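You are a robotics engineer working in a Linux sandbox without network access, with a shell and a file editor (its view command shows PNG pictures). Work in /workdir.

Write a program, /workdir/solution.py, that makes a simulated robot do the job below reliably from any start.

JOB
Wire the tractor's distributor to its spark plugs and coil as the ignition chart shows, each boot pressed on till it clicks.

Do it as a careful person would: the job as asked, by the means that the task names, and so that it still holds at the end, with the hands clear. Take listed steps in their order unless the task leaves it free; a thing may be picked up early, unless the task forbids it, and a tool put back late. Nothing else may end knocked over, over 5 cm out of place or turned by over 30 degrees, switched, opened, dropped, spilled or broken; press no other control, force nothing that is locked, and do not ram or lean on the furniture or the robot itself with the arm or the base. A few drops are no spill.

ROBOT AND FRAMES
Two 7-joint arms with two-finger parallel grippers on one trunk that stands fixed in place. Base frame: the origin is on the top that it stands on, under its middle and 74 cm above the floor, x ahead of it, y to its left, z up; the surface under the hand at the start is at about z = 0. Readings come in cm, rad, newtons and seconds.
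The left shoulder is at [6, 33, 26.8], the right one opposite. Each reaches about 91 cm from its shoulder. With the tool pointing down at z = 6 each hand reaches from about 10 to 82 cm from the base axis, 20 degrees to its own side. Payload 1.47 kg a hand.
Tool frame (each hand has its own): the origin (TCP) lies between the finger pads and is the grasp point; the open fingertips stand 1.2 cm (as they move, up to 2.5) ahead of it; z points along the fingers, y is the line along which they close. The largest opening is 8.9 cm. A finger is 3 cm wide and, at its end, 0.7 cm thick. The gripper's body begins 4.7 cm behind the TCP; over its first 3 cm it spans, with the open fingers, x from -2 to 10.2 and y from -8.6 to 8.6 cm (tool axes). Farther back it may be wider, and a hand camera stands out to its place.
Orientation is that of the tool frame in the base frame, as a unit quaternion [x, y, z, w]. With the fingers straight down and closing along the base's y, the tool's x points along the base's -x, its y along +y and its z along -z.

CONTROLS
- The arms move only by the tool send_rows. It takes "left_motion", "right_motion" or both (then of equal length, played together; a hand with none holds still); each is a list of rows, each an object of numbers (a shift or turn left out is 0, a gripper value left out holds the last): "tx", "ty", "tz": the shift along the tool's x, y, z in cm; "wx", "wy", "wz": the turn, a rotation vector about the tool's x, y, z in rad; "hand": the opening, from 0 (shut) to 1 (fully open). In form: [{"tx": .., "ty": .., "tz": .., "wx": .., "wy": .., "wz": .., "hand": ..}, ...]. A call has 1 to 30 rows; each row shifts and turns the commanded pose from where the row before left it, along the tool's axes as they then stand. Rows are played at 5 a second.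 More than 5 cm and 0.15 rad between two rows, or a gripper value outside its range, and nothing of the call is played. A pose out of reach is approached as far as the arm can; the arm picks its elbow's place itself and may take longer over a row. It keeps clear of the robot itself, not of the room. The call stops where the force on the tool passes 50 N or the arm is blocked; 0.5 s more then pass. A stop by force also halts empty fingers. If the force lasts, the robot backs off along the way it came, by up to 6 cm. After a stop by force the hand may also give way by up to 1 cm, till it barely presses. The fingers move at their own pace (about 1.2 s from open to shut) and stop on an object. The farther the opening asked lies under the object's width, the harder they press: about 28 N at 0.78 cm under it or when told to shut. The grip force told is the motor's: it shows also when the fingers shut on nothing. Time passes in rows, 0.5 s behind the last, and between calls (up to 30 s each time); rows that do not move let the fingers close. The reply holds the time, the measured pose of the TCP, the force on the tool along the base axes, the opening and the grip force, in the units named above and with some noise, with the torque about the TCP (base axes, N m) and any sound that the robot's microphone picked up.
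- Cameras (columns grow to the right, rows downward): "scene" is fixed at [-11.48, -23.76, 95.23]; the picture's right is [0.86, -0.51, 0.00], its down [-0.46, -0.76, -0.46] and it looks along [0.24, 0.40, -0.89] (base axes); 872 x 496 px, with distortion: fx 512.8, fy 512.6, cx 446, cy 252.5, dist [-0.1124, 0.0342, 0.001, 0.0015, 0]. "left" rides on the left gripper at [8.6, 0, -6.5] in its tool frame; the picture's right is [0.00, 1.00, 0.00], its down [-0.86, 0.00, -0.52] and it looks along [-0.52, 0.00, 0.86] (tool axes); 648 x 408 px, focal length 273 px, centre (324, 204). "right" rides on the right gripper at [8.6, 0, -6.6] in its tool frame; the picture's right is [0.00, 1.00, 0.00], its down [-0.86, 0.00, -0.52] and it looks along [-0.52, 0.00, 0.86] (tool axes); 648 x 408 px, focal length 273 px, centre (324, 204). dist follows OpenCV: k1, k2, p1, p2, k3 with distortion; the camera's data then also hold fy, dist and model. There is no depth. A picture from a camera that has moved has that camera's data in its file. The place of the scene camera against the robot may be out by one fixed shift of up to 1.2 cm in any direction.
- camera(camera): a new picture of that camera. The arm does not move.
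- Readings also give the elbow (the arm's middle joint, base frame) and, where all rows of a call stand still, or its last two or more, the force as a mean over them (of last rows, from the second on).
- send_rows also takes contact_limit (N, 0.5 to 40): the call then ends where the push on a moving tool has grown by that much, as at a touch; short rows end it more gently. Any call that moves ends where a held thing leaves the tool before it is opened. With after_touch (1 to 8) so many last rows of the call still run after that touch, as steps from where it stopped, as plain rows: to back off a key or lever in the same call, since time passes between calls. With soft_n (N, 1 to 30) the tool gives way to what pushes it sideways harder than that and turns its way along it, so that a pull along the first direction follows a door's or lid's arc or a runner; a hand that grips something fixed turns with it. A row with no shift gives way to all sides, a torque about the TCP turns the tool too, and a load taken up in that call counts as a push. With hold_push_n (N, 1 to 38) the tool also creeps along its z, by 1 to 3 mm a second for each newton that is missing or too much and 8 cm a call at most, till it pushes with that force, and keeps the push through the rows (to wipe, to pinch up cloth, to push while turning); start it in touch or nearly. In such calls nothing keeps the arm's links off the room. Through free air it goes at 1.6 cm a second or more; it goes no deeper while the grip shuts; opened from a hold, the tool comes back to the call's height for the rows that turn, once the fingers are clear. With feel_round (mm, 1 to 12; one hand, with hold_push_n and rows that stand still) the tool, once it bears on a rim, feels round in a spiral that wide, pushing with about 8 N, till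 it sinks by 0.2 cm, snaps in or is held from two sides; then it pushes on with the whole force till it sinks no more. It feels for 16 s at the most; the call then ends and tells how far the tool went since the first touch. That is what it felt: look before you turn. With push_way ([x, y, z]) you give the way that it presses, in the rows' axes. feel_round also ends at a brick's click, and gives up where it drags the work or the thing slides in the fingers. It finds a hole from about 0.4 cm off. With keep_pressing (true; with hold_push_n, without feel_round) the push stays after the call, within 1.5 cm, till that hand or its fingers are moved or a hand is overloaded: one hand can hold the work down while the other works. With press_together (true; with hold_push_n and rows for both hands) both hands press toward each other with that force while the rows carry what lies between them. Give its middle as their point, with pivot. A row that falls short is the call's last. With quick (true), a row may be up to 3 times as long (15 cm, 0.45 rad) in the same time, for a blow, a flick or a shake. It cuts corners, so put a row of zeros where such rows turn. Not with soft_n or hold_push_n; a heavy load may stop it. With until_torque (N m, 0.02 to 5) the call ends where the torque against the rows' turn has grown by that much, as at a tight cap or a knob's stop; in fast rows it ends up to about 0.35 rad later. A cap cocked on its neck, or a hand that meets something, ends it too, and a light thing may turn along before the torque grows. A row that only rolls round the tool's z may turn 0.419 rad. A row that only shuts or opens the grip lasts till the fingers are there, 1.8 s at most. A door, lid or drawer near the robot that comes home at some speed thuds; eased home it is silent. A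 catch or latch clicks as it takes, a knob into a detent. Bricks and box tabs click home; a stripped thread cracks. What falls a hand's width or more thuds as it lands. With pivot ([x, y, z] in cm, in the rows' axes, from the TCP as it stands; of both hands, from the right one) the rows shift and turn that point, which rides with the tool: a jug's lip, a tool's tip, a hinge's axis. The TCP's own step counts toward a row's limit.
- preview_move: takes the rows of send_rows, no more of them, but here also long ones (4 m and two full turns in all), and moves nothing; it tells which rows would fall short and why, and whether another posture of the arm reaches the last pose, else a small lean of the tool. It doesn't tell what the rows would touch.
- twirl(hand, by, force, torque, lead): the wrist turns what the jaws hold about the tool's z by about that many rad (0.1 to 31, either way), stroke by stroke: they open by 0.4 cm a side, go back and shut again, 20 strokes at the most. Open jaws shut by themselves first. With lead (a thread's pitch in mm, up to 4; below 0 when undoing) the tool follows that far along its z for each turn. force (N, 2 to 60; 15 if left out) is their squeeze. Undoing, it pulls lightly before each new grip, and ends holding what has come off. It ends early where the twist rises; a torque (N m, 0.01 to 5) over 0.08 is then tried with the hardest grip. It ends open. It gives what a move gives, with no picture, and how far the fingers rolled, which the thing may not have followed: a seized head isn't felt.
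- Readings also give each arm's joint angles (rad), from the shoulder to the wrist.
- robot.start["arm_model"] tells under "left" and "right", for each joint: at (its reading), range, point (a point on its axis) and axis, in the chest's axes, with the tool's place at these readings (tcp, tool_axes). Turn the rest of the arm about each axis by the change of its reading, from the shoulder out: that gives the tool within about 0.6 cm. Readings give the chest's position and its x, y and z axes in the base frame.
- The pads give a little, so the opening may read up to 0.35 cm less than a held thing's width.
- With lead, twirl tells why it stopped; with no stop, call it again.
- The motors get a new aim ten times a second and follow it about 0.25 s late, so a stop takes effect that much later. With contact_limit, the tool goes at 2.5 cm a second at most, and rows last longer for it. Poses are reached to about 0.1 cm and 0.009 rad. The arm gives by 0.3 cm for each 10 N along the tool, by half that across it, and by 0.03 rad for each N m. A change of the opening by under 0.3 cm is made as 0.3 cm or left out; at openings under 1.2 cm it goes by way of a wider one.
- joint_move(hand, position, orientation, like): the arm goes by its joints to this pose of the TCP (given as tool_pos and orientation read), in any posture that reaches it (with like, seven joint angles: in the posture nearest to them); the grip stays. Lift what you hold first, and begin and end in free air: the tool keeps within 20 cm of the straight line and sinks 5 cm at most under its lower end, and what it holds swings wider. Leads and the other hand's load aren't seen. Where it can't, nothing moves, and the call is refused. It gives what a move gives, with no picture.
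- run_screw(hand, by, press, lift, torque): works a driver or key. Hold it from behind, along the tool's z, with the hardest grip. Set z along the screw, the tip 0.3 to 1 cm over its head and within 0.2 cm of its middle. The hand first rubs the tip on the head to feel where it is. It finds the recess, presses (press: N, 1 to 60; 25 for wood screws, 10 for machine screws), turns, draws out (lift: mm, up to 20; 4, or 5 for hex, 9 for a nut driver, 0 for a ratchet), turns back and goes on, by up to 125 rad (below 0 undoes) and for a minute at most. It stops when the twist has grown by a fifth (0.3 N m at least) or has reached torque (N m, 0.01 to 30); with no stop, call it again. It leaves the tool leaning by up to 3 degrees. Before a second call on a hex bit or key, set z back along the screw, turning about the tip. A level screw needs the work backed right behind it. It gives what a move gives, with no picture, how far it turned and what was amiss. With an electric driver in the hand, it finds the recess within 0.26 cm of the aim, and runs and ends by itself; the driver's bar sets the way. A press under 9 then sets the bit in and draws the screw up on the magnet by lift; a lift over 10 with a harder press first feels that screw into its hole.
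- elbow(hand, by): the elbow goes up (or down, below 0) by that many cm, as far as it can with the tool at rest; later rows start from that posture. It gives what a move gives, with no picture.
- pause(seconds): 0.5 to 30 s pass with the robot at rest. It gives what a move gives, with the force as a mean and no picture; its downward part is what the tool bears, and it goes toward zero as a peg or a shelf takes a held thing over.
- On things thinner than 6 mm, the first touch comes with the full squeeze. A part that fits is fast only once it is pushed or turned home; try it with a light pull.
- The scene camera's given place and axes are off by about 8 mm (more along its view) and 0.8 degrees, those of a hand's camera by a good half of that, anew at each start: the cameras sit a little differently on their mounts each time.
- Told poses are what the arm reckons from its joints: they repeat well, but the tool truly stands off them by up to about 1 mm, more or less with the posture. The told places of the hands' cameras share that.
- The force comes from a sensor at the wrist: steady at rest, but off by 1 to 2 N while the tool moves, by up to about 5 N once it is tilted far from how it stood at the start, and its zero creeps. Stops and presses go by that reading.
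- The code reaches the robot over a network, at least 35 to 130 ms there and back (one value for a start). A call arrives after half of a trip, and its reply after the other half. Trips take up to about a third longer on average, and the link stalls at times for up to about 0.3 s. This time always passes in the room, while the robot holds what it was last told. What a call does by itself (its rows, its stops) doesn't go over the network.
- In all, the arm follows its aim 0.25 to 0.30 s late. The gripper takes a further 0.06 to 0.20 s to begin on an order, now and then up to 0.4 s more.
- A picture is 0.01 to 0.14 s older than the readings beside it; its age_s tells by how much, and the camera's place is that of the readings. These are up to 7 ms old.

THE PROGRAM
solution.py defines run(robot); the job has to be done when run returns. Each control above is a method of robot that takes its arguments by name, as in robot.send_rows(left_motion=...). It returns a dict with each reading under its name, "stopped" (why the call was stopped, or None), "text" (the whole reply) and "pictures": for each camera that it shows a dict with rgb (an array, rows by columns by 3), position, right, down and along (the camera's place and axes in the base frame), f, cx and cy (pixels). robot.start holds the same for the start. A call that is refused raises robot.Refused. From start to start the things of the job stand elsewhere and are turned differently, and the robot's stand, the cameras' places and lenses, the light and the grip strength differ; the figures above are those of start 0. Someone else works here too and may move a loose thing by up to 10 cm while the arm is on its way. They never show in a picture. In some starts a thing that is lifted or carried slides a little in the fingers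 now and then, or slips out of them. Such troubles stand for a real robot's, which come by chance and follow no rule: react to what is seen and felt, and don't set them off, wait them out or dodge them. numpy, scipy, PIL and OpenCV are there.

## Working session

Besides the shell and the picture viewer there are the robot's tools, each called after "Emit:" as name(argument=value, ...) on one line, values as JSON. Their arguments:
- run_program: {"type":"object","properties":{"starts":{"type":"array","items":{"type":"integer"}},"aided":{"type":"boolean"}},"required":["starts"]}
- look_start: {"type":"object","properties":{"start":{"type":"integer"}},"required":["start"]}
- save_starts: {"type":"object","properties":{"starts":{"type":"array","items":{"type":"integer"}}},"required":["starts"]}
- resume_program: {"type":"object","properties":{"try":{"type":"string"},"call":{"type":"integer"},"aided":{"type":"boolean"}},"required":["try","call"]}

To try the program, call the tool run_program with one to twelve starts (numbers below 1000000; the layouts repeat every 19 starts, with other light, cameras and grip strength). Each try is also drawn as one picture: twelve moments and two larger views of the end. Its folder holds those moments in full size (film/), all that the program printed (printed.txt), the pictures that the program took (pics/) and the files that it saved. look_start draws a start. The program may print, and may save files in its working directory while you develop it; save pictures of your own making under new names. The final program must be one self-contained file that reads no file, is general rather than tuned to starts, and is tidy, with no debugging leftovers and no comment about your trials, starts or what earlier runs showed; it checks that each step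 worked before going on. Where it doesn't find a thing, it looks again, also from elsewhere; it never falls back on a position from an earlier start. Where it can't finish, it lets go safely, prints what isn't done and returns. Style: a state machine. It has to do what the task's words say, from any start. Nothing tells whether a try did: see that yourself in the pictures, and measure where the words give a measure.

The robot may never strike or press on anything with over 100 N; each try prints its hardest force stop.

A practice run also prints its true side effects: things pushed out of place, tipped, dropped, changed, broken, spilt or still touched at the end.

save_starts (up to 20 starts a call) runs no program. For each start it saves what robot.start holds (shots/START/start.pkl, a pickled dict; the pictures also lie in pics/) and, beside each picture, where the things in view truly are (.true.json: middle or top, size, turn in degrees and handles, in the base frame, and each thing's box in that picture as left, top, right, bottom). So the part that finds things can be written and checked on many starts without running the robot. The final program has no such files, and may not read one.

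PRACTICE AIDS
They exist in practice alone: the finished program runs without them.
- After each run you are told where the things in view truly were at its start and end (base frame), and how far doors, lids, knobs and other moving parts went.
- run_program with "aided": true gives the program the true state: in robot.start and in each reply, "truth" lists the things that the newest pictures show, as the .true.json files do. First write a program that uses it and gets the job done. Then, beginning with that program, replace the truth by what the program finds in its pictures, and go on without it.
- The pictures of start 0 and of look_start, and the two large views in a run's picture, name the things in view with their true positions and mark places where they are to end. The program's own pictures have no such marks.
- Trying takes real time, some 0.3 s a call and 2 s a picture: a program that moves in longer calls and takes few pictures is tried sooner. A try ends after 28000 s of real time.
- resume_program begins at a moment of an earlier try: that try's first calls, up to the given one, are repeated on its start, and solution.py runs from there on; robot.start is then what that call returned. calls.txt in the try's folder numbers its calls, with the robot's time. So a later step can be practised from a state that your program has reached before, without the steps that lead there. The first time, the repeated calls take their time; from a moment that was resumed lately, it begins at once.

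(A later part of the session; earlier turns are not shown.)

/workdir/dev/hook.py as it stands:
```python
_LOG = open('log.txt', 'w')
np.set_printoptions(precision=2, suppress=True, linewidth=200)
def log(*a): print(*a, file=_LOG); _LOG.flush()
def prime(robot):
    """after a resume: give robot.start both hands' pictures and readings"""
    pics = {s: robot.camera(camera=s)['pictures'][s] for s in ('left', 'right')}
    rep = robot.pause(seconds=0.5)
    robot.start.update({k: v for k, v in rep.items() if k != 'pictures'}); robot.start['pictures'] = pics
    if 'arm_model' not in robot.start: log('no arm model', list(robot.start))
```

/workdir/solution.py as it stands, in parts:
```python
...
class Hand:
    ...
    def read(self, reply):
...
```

```bash
cd /workdir && cat src/d_view.py src/e_find.py
```

```text
# ---------------------------------------------------------------- pictures

class View:
    """A picture from a hand's camera. Its pose follows the latest calibration of that camera."""

    def __init__(self, hand, picture):
        self.hand, self.rgb, self.f = hand, np.asarray(picture['rgb'], np.float32), picture['f']
        self.centre = np.array([picture['cx'], picture['cy']])
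        axes = np.stack([picture['right'], picture['down'], picture['along']], 1)
        self.told = pose(picture['position'], Rotation.from_matrix(axes).as_matrix())
        self.value = self.rgb.max(2)
        self.black = 0.45 * np.percentile(self.value, 60)

    @property
    def pose(self):
        return self.told @ self.hand.correction

    @property
    def place(self):
        return self.pose[:3, 3]

    def project(self, points):
        camera = self.pose
        local = (np.asarray(points) - camera[:3, 3]) @ camera[:3, :3]
        return self.centre + self.f * local[..., :2] / np.maximum(local[..., 2:], 0.1)

    def sights(self, pixels):
        """Directions to the pixels, in the camera's own axes."""
        flat = (np.reshape(pixels, (-1, 2)) - self.centre) / self.f
        return unit(np.c_[flat, np.ones(len(flat))])

    def rays(self, pixels):
        return self.sights(pixels) @ self.pose[:3, :3].T

    def at_height(self, pixel, z):
        ray = self.rays(pixel)[0]
        return self.place + ray * (z - self.place[2]) / min(ray[2], -0.01)

    def colours(self, points):
        """The colours seen at a grid of places; black outside the picture."""
        return cv2.remap(self.rgb, np.float32(self.project(points)), None, cv2.INTER_LINEAR)

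    def features(self):
        grey = cv2.cvtColor(np.uint8(self.rgb), cv2.COLOR_RGB2GRAY)
        sift = cv2.SIFT_create(1500, contrastThreshold=0.02, enable_precise_upscale=True)
        keys, looks = sift.detectAndCompute(grey, None)
        return np.array([key.pt for key in keys]).reshape(-1, 2), looks

    def brass(self):
        """The middles of small brass-coloured spots."""
        red, green, blue = cv2.split(cv2.GaussianBlur(self.rgb, (0, 0), 0.6))
        yellow = np.maximum(green - blue - 0.5 * np.abs(red - 1.3 * green), 0)
        purity = np.maximum(green - blue, 0) / (green + blue + 30)
        smooth, strength = cv2.GaussianBlur(yellow, (0, 0), 1), np.sqrt(yellow * purity)
        rise = cv2.morphologyEx(smooth, cv2.MORPH_TOPHAT, cv2.getStructuringElement(cv2.MORPH_ELLIPSE, (17, 17)))
        peaks = (smooth == cv2.dilate(smooth, np.ones((7, 7)))) & (rise > 10) & (purity > 0.2)
        spots = []
        for v, u in np.argwhere(peaks[10:-10, 10:-10]):
            patch = strength[v:v + 21, u:u + 21]
            patch = patch / cv2.GaussianBlur(patch, (0, 0), 0.8)[8:13, 8:13].max()
            labels = ndimage.label(patch > 0.62)[0]
            spot = labels == labels[10, 10]
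            if labels[10, 10] and spot.sum() == spot[1:-1, 1:-1].sum():
                dv, du = ndimage.center_of_mass(np.clip(4 * patch - 2, 0, 1) * ndimage.binary_dilation(spot))
                spots.append((u + du, v + dv))
        return np.array(spots).reshape(-1, 2)


def crossing(a, ray_a, b, ray_b):
    """Where pairs of rays from a and b come closest, the angle they miss by, and the nearer one's length."""
    normal = np.cross(ray_a, ray_b)
    size = (normal ** 2).sum(-1) + 1e-12
    reach_a = (np.cross(b - a, ray_b) * normal).sum(-1) / size
    reach_b = (np.cross(b - a, ray_a) * normal).sum(-1) / size
    miss = ((b - a) * normal).sum(-1) / np.sqrt(size) / (np.hypot(reach_a, reach_b) + 1e-9)
    points = (a + ray_a * reach_a[..., None] + b + ray_b * reach_b[..., None]) / 2
    return points, miss, np.minimum(reach_a, reach_b)


@functools.lru_cache(maxsize=None)
def matches(a, b):
    """Pixels of the same features in two views, without those that ride with the camera."""
    (pixels_a, looks_a), (pixels_b, looks_b) = a.features, b.features
    pairs = []
    if min(len(pixels_a), len(pixels_b)) > 1:
        pairs = [(m.queryIdx, m.trainIdx) for m, n in cv2.BFMatcher().knnMatch(looks_a, looks_b, k=2)
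                 if m.distance < 0.75 * n.distance and norm(pixels_a[m.queryIdx] - pixels_b[m.trainIdx]) > 3]
    i, j = np.array(pairs, int).reshape(-1, 2).T
    return pixels_a[i], pixels_b[j]


def calibrate(hand):
    """Finds how the camera truly sits on the gripper: so that the rays to matched features meet."""
    ends = [[], []]
    for pair in itertools.combinations(hand.views, 2):
        for end, view, pixels in zip(ends, pair, matches(*pair)):
            end += [(view.told, sight) for sight in view.sights(pixels)]
    if len(ends[0]) < 100:
        raise Trouble(f'too few features for the {hand.side} camera')
    ends = [[np.array(column) for column in zip(*end)] for end in ends]

    def meet(six, use=slice(None)):
        rays = []
        for told, sights in ends:
            cameras = told[use] @ nudge(six)
            rays += [cameras[:, :3, 3], np.einsum('nij,nj->ni', cameras[:, :3, :3], sights[use])]
        return crossing(*rays)

    six, f, spread = np.zeros(6), hand.views[0].f, np.repeat([2, 0.04], 3)
    for gate in (12, 4, 1.5):
        points, miss, reach = meet(six)
        good = (np.abs(miss) * f < gate) & (reach > 8) & (reach < 70) & (points[:, 2] > -3)
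        six = least_squares(lambda x: np.r_[meet(x, good)[1] * f, x / spread], six, loss='soft_l1',
                            f_scale=gate / 5, x_scale=spread).x
    if good.sum() < 100:
        raise Trouble(f'the pictures of the {hand.side} camera do not agree')
    hand.correction = nudge(six)


# ---------------------------------------------------------------- finding the chart and the terminals

FIRING_ORDER = (1, 3, 4, 2)     # on the chart: clockwise from above, beginning at the tower with the white ring
RING_RADIUS, RING_DEPTH, DIGIT_DEPTH = 1.05, 2.55, 3.85     # depths count down from a terminal's tip


def find_chart(views):
    """Fits a leaning plane to the features above the bench and follows its paper to both ends."""
    cloud = []
    for a, b in itertools.combinations(views, 2):
        ray_a, ray_b = (view.rays(pixels) for view, pixels in zip((a, b), matches(a, b)))
        points, miss, reach = crossing(a.place, ray_a, b.place, ray_b)
        sure = (np.abs(miss) * a.f < 1) & (reach > 8) & (reach < 80) & ((ray_a * ray_b).sum(1) < 0.99)
        cloud += [p for p in points[sure] if 3 < p[2] < 40]
    cloud = np.array(cloud).reshape(-1, 3)
    if len(cloud) < 50:
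        raise Trouble('the chart is not found')
    trios = cloud[np.random.default_rng(0).integers(len(cloud), size=(3000, 3))]
    normals = unit(np.cross(trios[:, 1] - trios[:, 0], trios[:, 2] - trios[:, 0]) + 1e-9)
    lying_on = np.abs(cloud @ normals.T - (normals * trios[:, 0]).sum(1)) < 0.4
    face = cloud[lying_on[:, (lying_on.sum(0) * (np.abs(np.abs(normals[:, 2]) - 0.45) < 0.3)).argmax()]]
    if len(face) < 50:
        raise Trouble('the chart is not found')
    middle = face.mean(0)
    normal = np.linalg.svd(face - middle, full_matrices=False)[2][2]
    normal *= np.sign(normal[2])
    along = unit(np.cross([0, 0, 1], normal))
    upward = np.cross(normal, along)
    steps, heights = np.arange(-45, 45, 0.5), np.arange(1, 40, 0.5)
    grid = middle + steps[:, None, None] * along + ((heights - middle[2]) / upward[2])[:, None] * upward
    seen = np.array([view.colours(grid) for view in views if (view.place - middle) @ normal > 5])
    lit = seen.max(-1) > 70
    pale = lit & (np.ptp(seen, axis=-1) < 0.09 * seen.sum(-1))
    paper = ndimage.binary_closing(pale.sum(0) > 0.7 * lit.sum(0) + 0.4, np.ones((3, 3)))
    paper = ndimage.label(ndimage.binary_opening(ndimage.binary_fill_holes(paper), np.ones((4, 4))))[0]
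    paper = paper == np.bincount(paper.ravel(), paper.ravel() > 0).argmax()
    low, high = steps[paper.sum(1) > 0.25 * paper.sum(1).max()][[0, -1]]
    top = max(heights[paper.sum(0) > 0.25 * paper.sum(0).max()][-1], np.percentile(face[:, 2], 95)) + 1
    ridge = middle + along * (low + high) / 2 + upward * (top - middle[2]) / upward[2]
    return Chart(pose(ridge) @ turn('z', bearing(along)), (high - low) / 2 + 0.7, math.acos(normal[2]))


def find_tips(views):
    """Places at which brass spots from several views meet, the best supported first."""
    views = [view for view in views if len(view.brass)]
    guesses = [np.zeros((0, 3))]
    for a, b in itertools.combinations(views, 2):
        ray_a, ray_b = a.rays(a.brass)[:, None], b.rays(b.brass)[None]
        points, miss, reach = crossing(a.place, ray_a, b.place, ray_b)
        wide = (ray_a * ray_b).sum(-1) < 0.98
        guesses.append(points[wide & (np.abs(miss) * a.f < 1.2) & (reach > 8) & (reach < 55) & (points[..., 2] > 4)])
    guesses = np.concatenate(guesses)
    misses = [norm(view.project(guesses)[:, None] - view.brass, axis=2) for view in views]
    tips = []
    while len(guesses):
        votes = sum(np.clip(1.5 - miss.min(1) / 2, 0, 1) for miss in misses)
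        best = votes.argmax()
        if votes[best] < 2.7:
            break
        weights, pulls = np.zeros((3, 3)), np.zeros(3)
        for view, miss in zip(views, misses):
            spot = miss[best].argmin()
            if miss[best, spot] < 3:
                ray = view.rays(view.brass[spot])[0]
                weight = (np.eye(3) - np.outer(ray, ray)) / norm(guesses[best] - view.place) ** 2
                weights, pulls = weights + weight, pulls + weight @ view.place
                miss[:, spot] = np.inf
        tip = np.linalg.solve(weights, pulls)
        if all(norm(tip - other) > 1 for other in tips):
            tips.append(tip)
    return tips


def group_tips(tips):
    """Sorts the tips into the cap's centre, its four towers (clockwise), the row of plugs and the coil's."""
    def level_with(tip, among):
        return [p for p in among if p is not tip and abs(p[2] - tip[2]) < 0.6]

    for centre in tips:
        towers = sorted(level_with(centre, tips), key=lambda p: norm(p - centre))[:4]
        spokes = [p - centre for p in towers]
        if len(towers) == 4 and norm(sum(spokes)) < 1.2 and np.ptp(norm(spokes, axis=1)) < 0.7:
            break
    else:
        raise Trouble('the distributor is not found')
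    towers.sort(key=lambda p: -bearing(p - centre))
    others = [p for p in tips if norm(p - centre) > norm(spokes[-1]) + 1]
    for first, last in itertools.combinations(others, 2):
        thirds = np.linspace(first, last, 4)
        plugs = [min(others, key=lambda p: norm(p - spot)) for spot in thirds]
        if norm(last - first) > 9 and abs(last[2] - first[2]) < 0.8 and norm(plugs - thirds, axis=1).max() < 0.6:
            break
    else:
        raise Trouble('the spark plugs are not found')
    others = [p for p in others if segment_gap(p, first, last) > 3]
    for coil in others:
        beside = [p for p in others if p is not coil and norm(p[:2] - coil[:2]) < 3]
        if beside and all(p[2] < coil[2] - 0.5 for p in beside):
            return centre, towers, plugs, coil
    raise Trouble('the coil is not found')


def ringed_tower(towers, views):
    """Which tower has the white ring round its foot."""
    def whiteness(tip, view):
        round_it = np.radians(bearing(view.place - tip) + np.linspace(-60, 60, 13))
        spokes = np.stack([np.cos(round_it), np.sin(round_it), 0 * round_it], 1)
        band = tip - [0, 0, RING_DEPTH] + (RING_RADIUS + np.linspace(-0.15, 0.15, 5))[:, None, None] * spokes
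        return np.median(view.colours(band)[..., 1:].min(-1).max(0))

    seen = np.array([[whiteness(tip, view) for tip in towers] for view in views])
    seen = seen[(seen > 20).all(1)]
    if len(seen) >= 3:
        scores = np.median(seen / np.median(seen, axis=1, keepdims=True), axis=0)
        if scores.max() > 1.25 * np.sort(scores)[-2]:
            return scores.argmax()
    raise Trouble('the white ring is not made out')


def numbered_plugs(plugs, views):
    """The plugs in the order of the digits beside them."""
    along = unit((plugs[-1] - plugs[0]) * [1, 1, 0])
    across, pitch = np.cross(along, [0, 0, 1]), norm(plugs[1] - plugs[0])
    steps = np.arange(-pitch / 2, pitch / 2, 0.1)
    grid = steps[None, :, None] * along + steps[:, None, None] * across - [0, 0, DIGIT_DEPTH]
    patches = [[view.colours(tip + grid).min(-1) for view in views if norm(view.place - tip) < 36] for tip in plugs]

    def likeness(digit, quarters, tip_patches):
        ink = cv2.putText(np.zeros((110, 100), np.uint8), str(digit), (20, 85), cv2.FONT_HERSHEY_SIMPLEX, 3, 255, 12)
        glyph = np.rot90(cv2.GaussianBlur(cv2.resize(np.float32(ink), (20, 22), interpolation=cv2.INTER_AREA), (0, 0), 0.7), quarters)
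        fits = [cv2.matchTemplate(patch, glyph.copy(), cv2.TM_CCOEFF_NORMED).max() for patch in tip_patches]
        return np.mean(np.sort(fits + [0, 0])[-2:])

    forward, backward = (max(sum(likeness(d, quarters, p) for d, p in zip(digits, patches)) for quarters in range(4))
                         for digits in ((1, 2, 3, 4), (4, 3, 2, 1)))
    if abs(forward - backward) < 0.2:
        raise Trouble('the numbers of the plugs are not made out')
    return plugs if forward > backward else plugs[::-1]
```

```bash
cd /workdir && cat src/f_boot.py; cat dev/m4.py dev/mk.sh; ls
```

```text
# ---------------------------------------------------------------- finding the boots and leads

def circles(axis, height, sections):
    """Points on circles round the x or z axis of a boot; each section is a place on that axis and a radius."""
    t = np.linspace(0, 2 * np.pi, 24, endpoint=False)
    points = np.concatenate([np.c_[r * np.cos(t), r * np.sin(t), np.full(24, at)] for at, r in sections])
    return (points if axis == 'z' else points[:, ::-1]) + [0, 0, height]


BOOT_PARTS = (circles('z', 0, [(0, 0.88), (3.45, 0.9), (3.7, 0.7)]), circles('x', 2.9, [(0.5, 0.58), (1.9, 0.45)]))
CABLE_ROOT = circles('x', 2.9, [(1.9, 0.35)])
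BOOT_HEIGHT, GRIP_HEIGHT = 3.7, 2.6
PINCH = pose((0, 0, GRIP_HEIGHT))
BOOT_MIDDLE, BOOT_OUTLET = np.array([0, 0, 1.9]), np.array([1.9, 0, 2.9])


@dataclass(eq=False)
class Lead:
    colour: str
    ends: list      # where the middles of its boots are, the one nearer the robot first


def cable_masks(rgb):
    red, green, blue = np.moveaxis(rgb, -1, 0)
    return {'orange': (red > 80) & (green < 0.63 * red) & (blue < 0.7 * green),
            'blue': (blue > 60) & (blue > 1.35 * green) & (blue > 1.3 * red)}


def outline(view, boot):
    """Points of the boot (in its own frame) along its outline in the view, and the outline's normals there."""
    flats = [np.float32(view.project(apply(boot, part))) for part in BOOT_PARTS]
    hulls = [cv2.convexHull(flat, returnPoints=False)[:, 0] for flat in flats]
    points, normals = [], []
    for k, (part, flat, hull) in enumerate(zip(BOOT_PARTS, flats, hulls)):
        loop = np.append(hull, hull[0])
        sides = np.diff(flat[loop], axis=0)
        run = np.r_[0, np.cumsum(norm(sides, axis=1))]
        at = np.linspace(0, run[-1], 40 if k else 80, endpoint=False)
        spots = np.stack([np.interp(at, run, column) for column in part[loop].T], 1)
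        sides = sides[np.minimum(np.searchsorted(run, at, 'right') - 1, len(sides) - 1)]
        other = flats[1 - k][hulls[1 - k]]
        free = [cv2.pointPolygonTest(other, tuple(p), True) < -0.7 for p in view.project(apply(boot, spots))]
        points.append(spots[free])
        normals.append(unit(sides[free, ::-1] * [1, -1] + 1e-9))
    eye = unit(apply(inv(boot), view.place) - BOOT_OUTLET)
    if 0.25 < eye[0] < 0.9:
        near = CABLE_ROOT[unit(CABLE_ROOT - BOOT_OUTLET) @ unit(eye * [0, 1, 1]) > 0.7]
        points.append(near)
        normals.append(unit(view.project(apply(boot, near + [0.3, 0, 0])) - view.project(apply(boot, near))))
    return np.concatenate(points), np.concatenate(normals)


def edges(view, boot, reach):
    """Looks across the outline, up to reach cm, for the step from black to lighter.

    Gives the outline's points and normals where there is one, the pixels of the steps, and the share found."""
    points, normals = outline(view, boot)
    pixels = view.project(apply(boot, points))
    span = int(np.clip(round(reach * view.f / norm(boot[:3, 3] - view.place)), 2, 30))
    steps = np.arange(-span - 2, span + 2.1, 0.5)
    lines = np.float32(pixels[:, None] + steps[:, None] * normals[:, None])
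    profile = cv2.remap(view.value, lines, None, cv2.INTER_LINEAR)
    inner, outer, slope = profile[:, :-8], profile[:, 8:], profile[:, 6:-2] - profile[:, 2:-6]
    fitting = (inner > 0) & (inner < 1.15 * view.black) & (outer > np.maximum(1.5 * inner + 10, view.black))
    best = (slope * fitting * (1 - 0.4 * np.abs(steps[4:-4]) / span)).argmax(1)
    found = fitting[np.arange(len(best)), best]
    weight = np.maximum(slope, 0) ** 2 * (np.abs(np.arange(slope.shape[1]) - best[:, None]) <= 3) + 1e-9
    pixels = pixels + normals * (weight @ steps[4:-4] / weight.sum(1))[:, None]
    return points[found], normals[found], pixels[found], found.mean()


def fit_boot(views, guess, doubt=None, reaches=(0.8, 0.5, 0.3, 0.2)):
    """Moves the boot from guess till its outline lies on the edges in the views.

    doubt gives a new pose's distances from what is expected, in standard deviations.
    Returns the pose and the share of the outline that lies on an edge in each view."""
    boot = guess
    for reach in reaches:
        found = [edges(view, boot, reach) for view in views]

        def misses(T):
            return [((view.project(apply(T, points)) - pixels) * normals).sum(1)
                    for view, (points, normals, pixels, _) in zip(views, found)]

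        def residuals(T):
            near = six_of(inv(boot) @ T) / [1, 1, 1, 0.5, 0.5, 0.5]
            return np.concatenate(misses(T)), np.r_[near, doubt(T) if doubt else []]

        fitted = boot
        for _ in range(3):
            edge, prior = residuals(fitted)
            weight = np.r_[0.7 / np.hypot(1, edge / (5 * reach)) ** 2, np.ones(len(prior))]
            now = np.r_[edge, prior]
            slopes = np.stack([np.concatenate(residuals(fitted @ nudge(d))) - now for d in np.eye(6) * 1e-3], 1) * 1e3
            fitted = fitted @ nudge(-np.linalg.lstsq(slopes * weight[:, None], now * weight, rcond=None)[0])
        boot = fitted
    shares = [share * (np.abs(miss) < 1).mean() if len(miss) else 0 for miss, (*_, share) in zip(misses(boot), found)]
    return boot, np.array(shares)


def cable_share(views, boot, colour):
    """In what share of the views the cable shows where it should leave the boot."""
    root = apply(boot, BOOT_OUTLET + np.linspace(0.1, 0.9, 5)[:, None] * [1, 0, 0])
    return np.mean([cable_masks(view.colours(root[None]))[colour].any() for view in views])


def find_boot(views, guesses, colour):
    """The best of the fits from the guesses, or None if no two views bear it out."""
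    def rated(boot, shares):
        return np.sort(shares)[-3:].mean() + 0.3 * cable_share(views, boot, colour), np.sort(shares)[-2], boot

    rough = [rated(*fit_boot(views, guess, reaches=(1, 0.5, 0.3))) for guess in guesses]
    _, second, boot = rated(*fit_boot(views, max(rough, key=lambda fit: fit[0])[2], reaches=(0.3, 0.2, 0.2)))
    return boot if second > 0.55 and cable_share(views, boot, colour) > 0.3 else None


def standing(middle):
    """Guesses for an upright boot whose outlet may point anywhere."""
    return [pose(middle) @ turn('z', yaw) @ pose(-BOOT_MIDDLE) for yaw in range(0, 360, 45)]


def held_boot(view, expected):
    """The boot's pose in the tool's frame, or None if it isn't made out; it can slide and turn between the pads."""
    tool = view.told @ inv(view.hand.mount)

    def doubt(boot):
        change = six_of(inv(expected @ PINCH) @ inv(tool) @ boot @ PINCH)
        return change / [0.08, 0.05, 0.5, 0.005, 0.12, 0.3]

    guesses = [tool @ expected @ pose((0, 0, -slide)) for slide in (0, 0.7, 1.4)]
    fits = [fit_boot([view], guess, doubt, (0.5, 0.3, 0.2)) for guess in guesses]
    boot, shares = max(fits, key=lambda fit: fit[1][0] - 0.001 * (doubt(fit[0]) ** 2).sum())
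    return inv(tool) @ boot if shares[0] > 0.15 else None


def cable_ends(view):
    """For each stretch of cable in the view: its colour and the places of the boot-sized black blobs it touches."""
    black = cv2.morphologyEx(np.uint8(view.value < view.black), cv2.MORPH_OPEN, np.ones((3, 3)))
    _, blobs, stats, middles = cv2.connectedComponentsWithStats(black)
    places = np.array([view.at_height(pixel, 2.7) for pixel in middles])
    reach = norm(places - view.place, axis=1)
    area = stats[:, cv2.CC_STAT_AREA] * (reach / view.f) ** 2 * ((places - view.place) @ view.pose[:3, 2] / reach) ** 3
    sized = (area > 2) & (area < 10) & (reach < 60)
    for colour, mask in cable_masks(view.rgb).items():
        count, stretches, sizes, _ = cv2.connectedComponentsWithStats(cv2.dilate(np.uint8(mask), np.ones((3, 3))))
        for k in range(1, count):
            if sizes[k, cv2.CC_STAT_AREA] > 40:
                touched = np.unique(blobs[cv2.dilate(np.uint8(stretches == k), np.ones((5, 5))) > 0])
                yield colour, [places[i] for i in touched if sized[i]]


def find_leads(views):
    """The leads on the bench: pairs of boots that several views show joined by one stretch of cable."""
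    sightings = {}
    for view in views:
        for colour, ends in cable_ends(view):
            if len(ends) == 2 and norm(ends[0] - ends[1]) > 10:
                sightings.setdefault(colour, []).append(sorted(ends, key=lambda end: norm(end[:2])))
    leads = []
    for colour, pairs in sightings.items():
        pairs = np.array(pairs)
        while len(pairs):
            alike = norm(pairs[:, None] - pairs, axis=3).max(2) < 2
            same = alike[alike.sum(1).argmax()]
            if same.sum() < 2:
                break
            leads.append(Lead(colour, list(np.median(pairs[same], 0))))
            pairs = pairs[norm(pairs - leads[-1].ends, axis=2).min(1) > 2.5]
    return leads


import sys,glob,cv2,numpy as np
fs=sorted(f for f in glob.glob(sys.argv[1]+'/pics/*.png') if 'scene' not in f)[-4:] if len(sys.argv)==2 else sys.argv[1:]
ims=[cv2.resize(cv2.imread(f),(648,408)) for f in fs]
while len(ims)%2: ims.append(ims[0]*0)
cv2.imwrite('/workdir/v/a.png',np.vstack([np.hstack(ims[i:i+2]) for i in range(0,len(ims),2)])); print(fs)
cd /workdir; cat src/*.py > solution.py; if [ -n "$1" ]; then cat dev/hook.py dev/$1.py >> solution.py; fi
dev
pics
runs
shots
solution.py
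src
start0
tri0.py
v
```

```bash
cd /workdir && sh dev/mk.sh s2 && python3 -c "import ast;ast.parse(open('solution.py').read())" && wc -l solution.py
```

```text
1369 solution.py
```

Emit:
run_program(starts=[43,40,45,21], aided=true)

```text
start 43: the program ran to its end; ended at 567 s after 456 calls; force stops 0; side effects: none; picture: runs/030_start43/film.png
truly, at the start (base frame, cm): orange ignition lead middle [17.5, 59.0, 1.5]; orange lead boot middle [2.0, 59.0, 2.7], turned 0.0 degrees; orange lead boot middle [33.0, 59.0, 2.7], turned 180.0 degrees; orange ignition lead middle [17.5, 53.0, 1.5]; orange lead boot middle [2.0, 53.0, 2.7], turned 0.0 degrees; orange lead boot middle [33.0, 53.0, 2.7], turned 180.0 degrees; orange ignition lead middle [17.5, 47.0, 1.5]; orange lead boot middle [2.0, 47.0, 2.7], turned 0.0 degrees; orange lead boot middle [33.0, 47.0, 2.7], turned 180.0 degrees; orange ignition lead middle [17.5, -10.0, 1.5]; orange lead boot middle [2.0, -10.0, 2.7], turned 0.0 degrees; orange lead boot middle [33.0, -10.0, 2.7], turned -180.0 degrees; blue ignition lead middle [17.5, -16.0, 1.5]; blue lead boot middle [2.0, -16.0, 2.7], turned 0.0 degrees; blue lead boot middle [33.0, -16.0, 2.7], turned -180.0 degrees; ignition chart middle [39.9, 16.2, 13.3], turned -93.0 degrees
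truly, at the end (base frame, cm): orange ignition lead middle [18.9, 28.9, 11.5]; orange lead boot middle [20.4, 33.9, 9.9], turned 63.0 degrees; orange lead boot middle [4.8, 23.0, 9.7], turned 45.0 degrees; orange ignition lead middle [16.3, 23.6, 9.9]; orange lead boot middle [20.4, 24.9, 9.9], turned 66.0 degrees; orange lead boot middle [4.8, 17.2, 9.7], turned -22.0 degrees; orange ignition lead middle [21.2, 24.9, 9.1]; orange lead boot middle [20.4, 16.0, 9.9], turned 67.0 degrees; orange lead boot middle [9.9, 23.0, 9.7], turned 58.0 degrees; orange ignition lead middle [22.4, 9.6, 9.9]; orange lead boot middle [20.5, 6.1, 9.9], turned -51.0 degrees; orange lead boot middle [9.9, 17.0, 9.7], turned -59.0 degrees; blue ignition lead middle [15.1, 8.6, 11.9]; blue lead boot middle [9.4, 2.7, 11.1], turned -38.0 degrees; blue lead boot middle [7.0, 19.6, 9.7], turned -87.0 degrees
grasp plug 4 the fingers did not close on the boot
time 567.3 calls 456

start 40: the program ran to its end; ended at 271 s after 216 calls; force stops 0; side effects: ht lead b is still touched; picture: runs/030_start40/film.png
truly, at the start (base frame, cm): orange ignition lead middle [17.5, 59.0, 1.5]; orange lead boot middle [2.0, 59.0, 2.7], turned 0.0 degrees; orange lead boot middle [33.0, 59.0, 2.7], turned 180.0 degrees; orange ignition lead middle [17.5, 53.0, 1.5]; orange lead boot middle [2.0, 53.0, 2.7], turned 0.0 degrees; orange lead boot middle [33.0, 53.0, 2.7], turned 180.0 degrees; orange ignition lead middle [17.5, 47.0, 1.5]; orange lead boot middle [2.0, 47.0, 2.7], turned 0.0 degrees; orange lead boot middle [33.0, 47.0, 2.7], turned 180.0 degrees; orange ignition lead middle [17.5, -10.0, 1.5]; orange lead boot middle [2.0, -10.0, 2.7], turned 0.0 degrees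; orange lead boot middle [33.0, -10.0, 2.7], turned -180.0 degrees; blue ignition lead middle [17.5, -16.0, 1.5]; blue lead boot middle [2.0, -16.0, 2.7], turned 0.0 degrees; blue lead boot middle [33.0, -16.0, 2.7], turned -180.0 degrees; ignition chart middle [52.4, 18.1, 13.3], turned -86.0 degrees
truly, at the end (base frame, cm): orange ignition lead middle [17.5, 59.0, 1.5]; orange lead boot middle [2.0, 59.0, 2.7], turned 0.0 degrees; orange lead boot middle [33.0, 59.0, 2.7], turned 180.0 degrees; orange ignition lead middle [17.5, 53.1, 1.5]; orange lead boot middle [2.0, 53.0, 2.7], turned 0.0 degrees; orange lead boot middle [33.0, 53.0, 2.7], turned 179.0 degrees; orange ignition lead middle [27.5, 30.6, 7.0]; orange lead boot middle [20.4, 16.0, 9.9], turned 67.0 degrees; orange lead boot middle [33.2, 46.5, 5.8], turned -98.0 degrees; orange ignition lead middle [22.2, 9.6, 10.2]; orange lead boot middle [20.5, 6.1, 9.9], turned -54.0 degrees; orange lead boot middle [9.8, 17.0, 9.7], turned -63.0 degrees; blue ignition lead middle [17.5, -16.0, 1.5]; blue lead boot middle [2.0, -16.0, 2.7], turned 0.0 degrees; blue lead boot middle [33.0, -16.0, 2.7], turned -179.0 degrees; ignition chart middle [52.4, 18.1, 13.3], turned -86.0 degrees
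survey  the five leads are not found
replan tower 3 there is no way on with the boot
replan tower 3 there is no way on with the boot
time 271.1 calls 216

start 45: the program ran to its end; ended at 530 s after 439 calls; force stops 0; side effects: none; picture: runs/030_start45/film.png
truly, at the start (base frame, cm): orange ignition lead middle [17.5, 59.0, 1.5]; orange lead boot middle [2.0, 59.0, 2.7], turned 0.0 degrees; orange lead boot middle [33.0, 59.0, 2.7], turned 180.0 degrees; orange ignition lead middle [17.5, 53.0, 1.5]; orange lead boot middle [2.0, 53.0, 2.7], turned 0.0 degrees; orange lead boot middle [33.0, 53.0, 2.7], turned 180.0 degrees; orange ignition lead middle [17.5, 47.0, 1.5]; orange lead boot middle [2.0, 47.0, 2.7], turned 0.0 degrees; orange lead boot middle [33.0, 47.0, 2.7], turned 180.0 degrees; orange ignition lead middle [17.5, -10.0, 1.5]; orange lead boot middle [33.0, -10.0, 2.7], turned -180.0 degrees; blue ignition lead middle [17.5, -16.0, 1.5]; blue lead boot middle [2.0, -16.0, 2.7], turned 0.0 degrees; blue lead boot middle [33.0, -16.0, 2.7], turned -180.0 degrees; ignition chart middle [50.9, 32.2, 13.3], turned -88.0 degrees
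truly, at the end (base frame, cm): orange ignition lead middle [18.9, 28.2, 11.7]; orange lead boot middle [20.4, 33.9, 10.0], turned 61.0 degrees; orange lead boot middle [4.8, 22.9, 9.7], turned 31.0 degrees; orange ignition lead middle [16.3, 23.8, 10.8]; orange lead boot middle [20.4, 25.0, 9.9], turned 67.0 degrees; orange lead boot middle [4.8, 17.2, 9.7], turned -25.0 degrees; orange ignition lead middle [18.9, 26.1, 9.7]; orange lead boot middle [20.4, 16.0, 9.9], turned 68.0 degrees; orange lead boot middle [9.8, 23.0, 9.7], turned 62.0 degrees; orange ignition lead middle [22.3, 9.6, 10.3]; orange lead boot middle [20.5, 6.1, 9.9], turned -53.0 degrees; orange lead boot middle [9.8, 16.9, 9.7], turned -61.0 degrees; blue ignition lead middle [15.0, 8.6, 12.0]; blue lead boot middle [9.4, 2.7, 11.1], turned -38.0 degrees; blue lead boot middle [7.0, 19.6, 9.7], turned -89.0 degrees
time 529.6 calls 439

start 21: the program ran to its end; ended at 576 s after 459 calls; force stops 0; side effects: none; picture: runs/030_start21/film.png
truly, at the start (base frame, cm): orange ignition lead middle [17.5, 59.0, 1.5]; orange lead boot middle [2.0, 59.0, 2.7], turned 0.0 degrees; orange lead boot middle [33.0, 59.0, 2.7], turned 180.0 degrees; orange ignition lead middle [17.5, 53.0, 1.5]; orange lead boot middle [2.0, 53.0, 2.7], turned 0.0 degrees; orange lead boot middle [33.0, 53.0, 2.7], turned 180.0 degrees; orange ignition lead middle [17.5, 47.0, 1.5]; orange lead boot middle [2.0, 47.0, 2.7], turned 0.0 degrees; orange lead boot middle [33.0, 47.0, 2.7], turned 180.0 degrees; orange ignition lead middle [17.5, -10.0, 1.5]; orange lead boot middle [2.0, -10.0, 2.7], turned 0.0 degrees; orange lead boot middle [33.0, -10.0, 2.7], turned -180.0 degrees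; blue ignition lead middle [17.5, -16.0, 1.5]; blue lead boot middle [2.0, -16.0, 2.7], turned 0.0 degrees; blue lead boot middle [33.0, -16.0, 2.7], turned -180.0 degrees; ignition chart middle [52.4, 18.1, 13.3], turned -86.0 degrees
truly, at the end (base frame, cm): orange ignition lead middle [18.9, 28.1, 11.4]; orange lead boot middle [20.4, 34.0, 9.9], turned 61.0 degrees; orange lead boot middle [4.8, 22.9, 9.7], turned 30.0 degrees; orange ignition lead middle [16.3, 23.8, 11.0]; orange lead boot middle [20.4, 24.9, 9.9], turned 65.0 degrees; orange lead boot middle [4.8, 17.2, 9.7], turned -25.0 degrees; orange ignition lead middle [19.0, 26.0, 9.7]; orange lead boot middle [20.4, 16.0, 9.9], turned 67.0 degrees; orange lead boot middle [9.8, 23.0, 9.7], turned 60.0 degrees; orange ignition lead middle [22.3, 9.6, 10.2]; orange lead boot middle [20.5, 6.1, 9.9], turned -53.0 degrees; orange lead boot middle [9.9, 16.9, 9.7], turned -59.0 degrees; blue ignition lead middle [15.0, 8.5, 11.9]; blue lead boot middle [9.4, 2.7, 11.1], turned -37.0 degrees; blue lead boot middle [7.0, 19.6, 9.7], turned -88.0 degrees
survey  the five leads are not found
time 576.2 calls 459
```

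```bash
cd /workdir && grep -v "^#.* \(choose\|prepare\|press\|release\|engage\)" runs/030_start40/log.txt | cut -c1-260 | tail -60; echo ------; head -40 runs/030_start43/log.txt | cut -c1-260
```

```text
      tower 3 [ 9.6  22.71  9.82]
      plug 2 [20.18 24.58 10.09]
      tower 2 [ 4.33 17.5   9.8 ]
      plug 1 [20.18 33.57 10.23]
      tower 1 [ 4.29 22.75  9.71]
      the coil [ 9.05  3.1  11.38]
      the centre tower [ 6.98 20.12  9.87]
     chart [57.28 18.35 26.  ] yaw -86 lean [0. 0.] 21.45
#81 t=110 locate plug 4
     find_boot 2 ('[ 1.43 -9.94  0.75] yaw 1 lean [1. 1.]', array([ 1.96, -9.89,  2.64]), 'true', ([2.0, -10.0, 2.7], 0.0, 0))
     plan right away tilt 0 lean 15 outlet -52 psi 1..-52 mid [19. -7. 16.]
#86 t=117 grasp plug 4
     find_boot 3 ('[ 1.49 -9.9   0.77] yaw 0 lean [-0.  0.]', array([ 1.99, -9.88,  2.67]), 'true', ([2.0, -10.0, 2.7], 0.0, 0))
     held change [ 0.    0.05 -0.54] [ 0. -0.  2.] centre [ 1.99 -9.94  5.13] true ([2.0, -10.0, 5.1], 0.0, 13)
#98 t=136 carry plug 4
     held change [-0.02  0.05 -0.55] [ 0. -1.  2.] centre [20.48  6.35 13.66] true ([20.5, 6.2, 13.7], -52.0, 1)
#104 t=143 replan plug 4
     plan right away tilt 1 lean 0 outlet -52 psi -52..-54 mid [20.  7. 17.]
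#104 t=143 carry plug 4
     held change [0.01 0.01 0.01] [-0.  1. -0.] centre [20.45  6.31 14.25] true ([20.5, 6.2, 14.2], -54.0, 2)
   #108 send_rows touch heard None
     push False 1.27:1,-0,0 w 1.81
   #116 send_rows  heard snap
     push True 1.27:1,-0,0 1.27:1,-3,5 1.21:1,-4,8 0.82:2,-2,5 0.68:1,-4,8 0.64:0,-2,11 0.53:-0,-3,16 0.47:-1,-4,20 0.12:-0,-3,16 w 1.81
     seated [0.8] [ 0.02 -0.09  0.03] [-1.09  1.77 -2.23]
#120 t=158 locate tower 4
     find_boot 2 ('[33.6  -9.93  0.62] yaw 179 lean [  7. -12.]', array([ 33.32, -10.31,   2.53]), 'true', ([33.2, -10.3, 2.9], 178.0, 14))
     plan right toward tilt 15 lean 0 outlet -60 psi -1..120 mid [20.  5. 19.]
#126 t=163 grasp tower 4
     find_boot 3 ('[33.59 -9.82  0.84] yaw -179 lean [  6. -11.]', array([ 33.29, -10.21,   2.74]), 'true', ([33.2, -10.3, 2.9], 178.0, 14))
     held change [-0.   -0.07  0.07] [-0.  1. -1.] centre [ 33.28 -10.17   5.82] true ([33.2, -10.2, 5.8], 179.0, 13)
#136 t=177 carry tower 4
     held change [ 0.   -0.06  0.07] [-0.  2.  3.] centre [ 9.91 17.23 14.25] true ([9.8, 17.1, 14.3], -63.0, 0)
     push False 1.16:0,-1,2 w 1.76
   #156 send_rows  heard snap
     push True 1.16:0,-1,2 1.13:1,-4,7 1.13:1,-5,10 0.93:1,-3,11 0.50:1,-1,8 0.50:1,-2,12 0.45:1,-4,16 0.41:1,-5,19 0.35:1,-5,23 0.31:1,-7,27 -0.09:1,-2,22 w 1.76
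     seated [0.72] [0.02 0.09 0.03] [ 0.26  1.8  -0.74]
#160 t=200 locate plug 3
     find_boot 2 ('[ 1.63 47.04  0.94] yaw -2 lean [0. 2.]', array([ 2.14, 47.1 ,  2.84]), 'true', ([2.0, 47.0, 2.7], 0.0, 0))
     plan left away tilt 0 lean 0 outlet 67 psi -2..67 mid [29. 39. 16.]
#169 t=212 grasp plug 3
     find_boot 3 ('[ 1.64 47.15  0.94] yaw -1 lean [-0.  0.]', array([ 2.12, 47.15,  2.84]), 'true', ([2.0, 47.0, 2.7], 0.0, 0))
     held change [-0.    0.09 -0.02] [ 0. -2.  3.] centre [ 2.21 47.35  5.88] true ([2.1, 47.2, 5.7], -1.0, 2)
#180 t=228 carry plug 3
     held change [-0.01  0.07 -0.03] [ 0. -2.  4.] centre [20.36 16.17 14.28] true ([20.3, 16.0, 14.1], 67.0, 2)
   #188 send_rows touch heard None
     push False 1.43:-0,-1,1 w 1.76
   #195 send_rows  heard snap
     push True 1.43:-0,-1,1 1.32:-1,-0,6 1.07:0,2,5 0.86:-0,1,6 0.78:-0,0,12 0.71:-2,2,16 0.62:-2,1,21 0.22:-0,2,18 w 1.76
     seated [0.65] [0.03 0.21 0.1 ] [-0.16  1.29 -0.2 ]
#199 t=249 locate tower 3
     find_boot 2 ('[33.47 46.99  1.11] yaw -100 lean [-7.  3.]', array([33.16, 46.61,  3.01]), 'true', ([33.2, 46.6, 2.8], -98.0, 8))
     plan left away tilt 25 lean 0 outlet 60 psi -100..-300 mid [26. 26. 19.]
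#204 t=254 grasp tower 3
     find_boot 3 ('[33.59 47.01  1.09] yaw -101 lean [-8.  3.]', array([33.22, 46.63,  2.98]), 'true', ([33.2, 46.6, 2.8], -98.0, 8))
     held change [0.01 0.07 0.01] [ 0. -9. 19.] centre [33.33 46.58  6.06] true ([33.2, 46.5, 5.8], -98.0, 8)
#216 t=271 replan tower 3
   TROUBLE there is no way on with the boot
#216 t=271 replan tower 3
   TROUBLE there is no way on with the boot
------
#0 t=0 survey 
   #13 DEVIATED [ 0.21 -0.04  0.19  1.66 -0.02  1.45  0.1 ] [ 0.42 -0.04 -0.01  1.66 -0.03  1.45  0.1 ]
#28 t=33 study 
      plug 4 [20.25  6.49  9.98]
      tower 4 [ 9.64 17.4   9.77]
      plug 3 [20.24 15.49  9.98]
      tower 3 [ 9.67 22.6   9.77]
      plug 2 [20.26 24.5   9.96]
      tower 2 [ 4.41 17.4   9.74]
      plug 1 [20.22 33.48  9.94]
      tower 1 [ 4.39 22.64  9.67]
      the coil [ 9.06  2.98 11.23]
      the centre tower [ 7.02 20.01  9.78]
     chart [45.69 15.89 27.5 ] yaw -93 lean [0. 0.] 21.45
#48 t=62 choose 
#48 t=62 locate plug 4
     find_boot 2 ('[ 1.72 -9.94  0.66] yaw -0 lean [-2. -0.]', array([ 2.14, -9.96,  2.58]), 'true', ([2.0, -10.0, 2.7], 0.0, 0))
#54 t=70 prepare plug 4
     plan right toward tilt 0 lean 15 outlet -51 psi 180..129 mid [16. -4. 16.]
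#54 t=70 grasp plug 4
     find_boot 3 ('[ 1.59 -9.99  0.78] yaw 0 lean [-0.  0.]', array([ 2.08, -9.99,  2.68]), 'true', ([2.0, -10.0, 2.7], 0.0, 0))
   TROUBLE the fingers did not close on the boot
#62 t=84 withdraw plug 4
#64 t=87 choose plug 4
#64 t=87 locate plug 4
   #69 DEVIATED [-0.34  1.06  2.52  1.75  2.85 -1.14 -0.75] [ 1.07 -0.82 -0.22  2.24  0.99  1.56  1.33]
     find_boot 2 ('[ 1.45 -9.94  0.75] yaw -0 lean [ 1. -1.]', array([ 1.97, -9.96,  2.64]), 'true', ([1.9, -10.0, 2.7], 0.0, 0))
#74 t=106 prepare plug 4
     plan right toward tilt 0 lean 15 outlet -51 psi 180..129 mid [16. -4. 16.]
#74 t=106 grasp plug 4
     find_boot 3 ('[ 1.47 -9.94  0.73] yaw -0 lean [ 0. -0.]', array([ 1.98, -9.95,  2.63]), 'true', ([1.9, -10.0, 2.7], 0.0, 0))
     held change [-0.01 -0.04 -0.49] [-0.  5.  5.] centre [ 2.08 -9.98  5.07] true ([1.9, -10.0, 5.0], 0.0, 14)
#83 t=116 carry plug 4
     held change [-0.   -0.04 -0.45] [-0.  4.  7.] centre [20.69  6.09 13.76] true ([20.5, 6.2, 13.6], -51.0, 3)
#89 t=123 engage plug 4
   #91 send_rows touch heard None
     push False 1.87:1,-1,0 1.87:1,-3,5 1.77:0,-3,9 1.41:1,-2,6 w 1.80
#94 t=128 press plug 4
   #100 send_rows  heard snap
     push True 1.41:1,-2,6 1.28:0,-3,9 1.23:1,-3,13 1.16:1,-4,17 1.11:0,-4,21 1.08:-0,-5,25 0.64:-1,-2,22 w 1.80
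```

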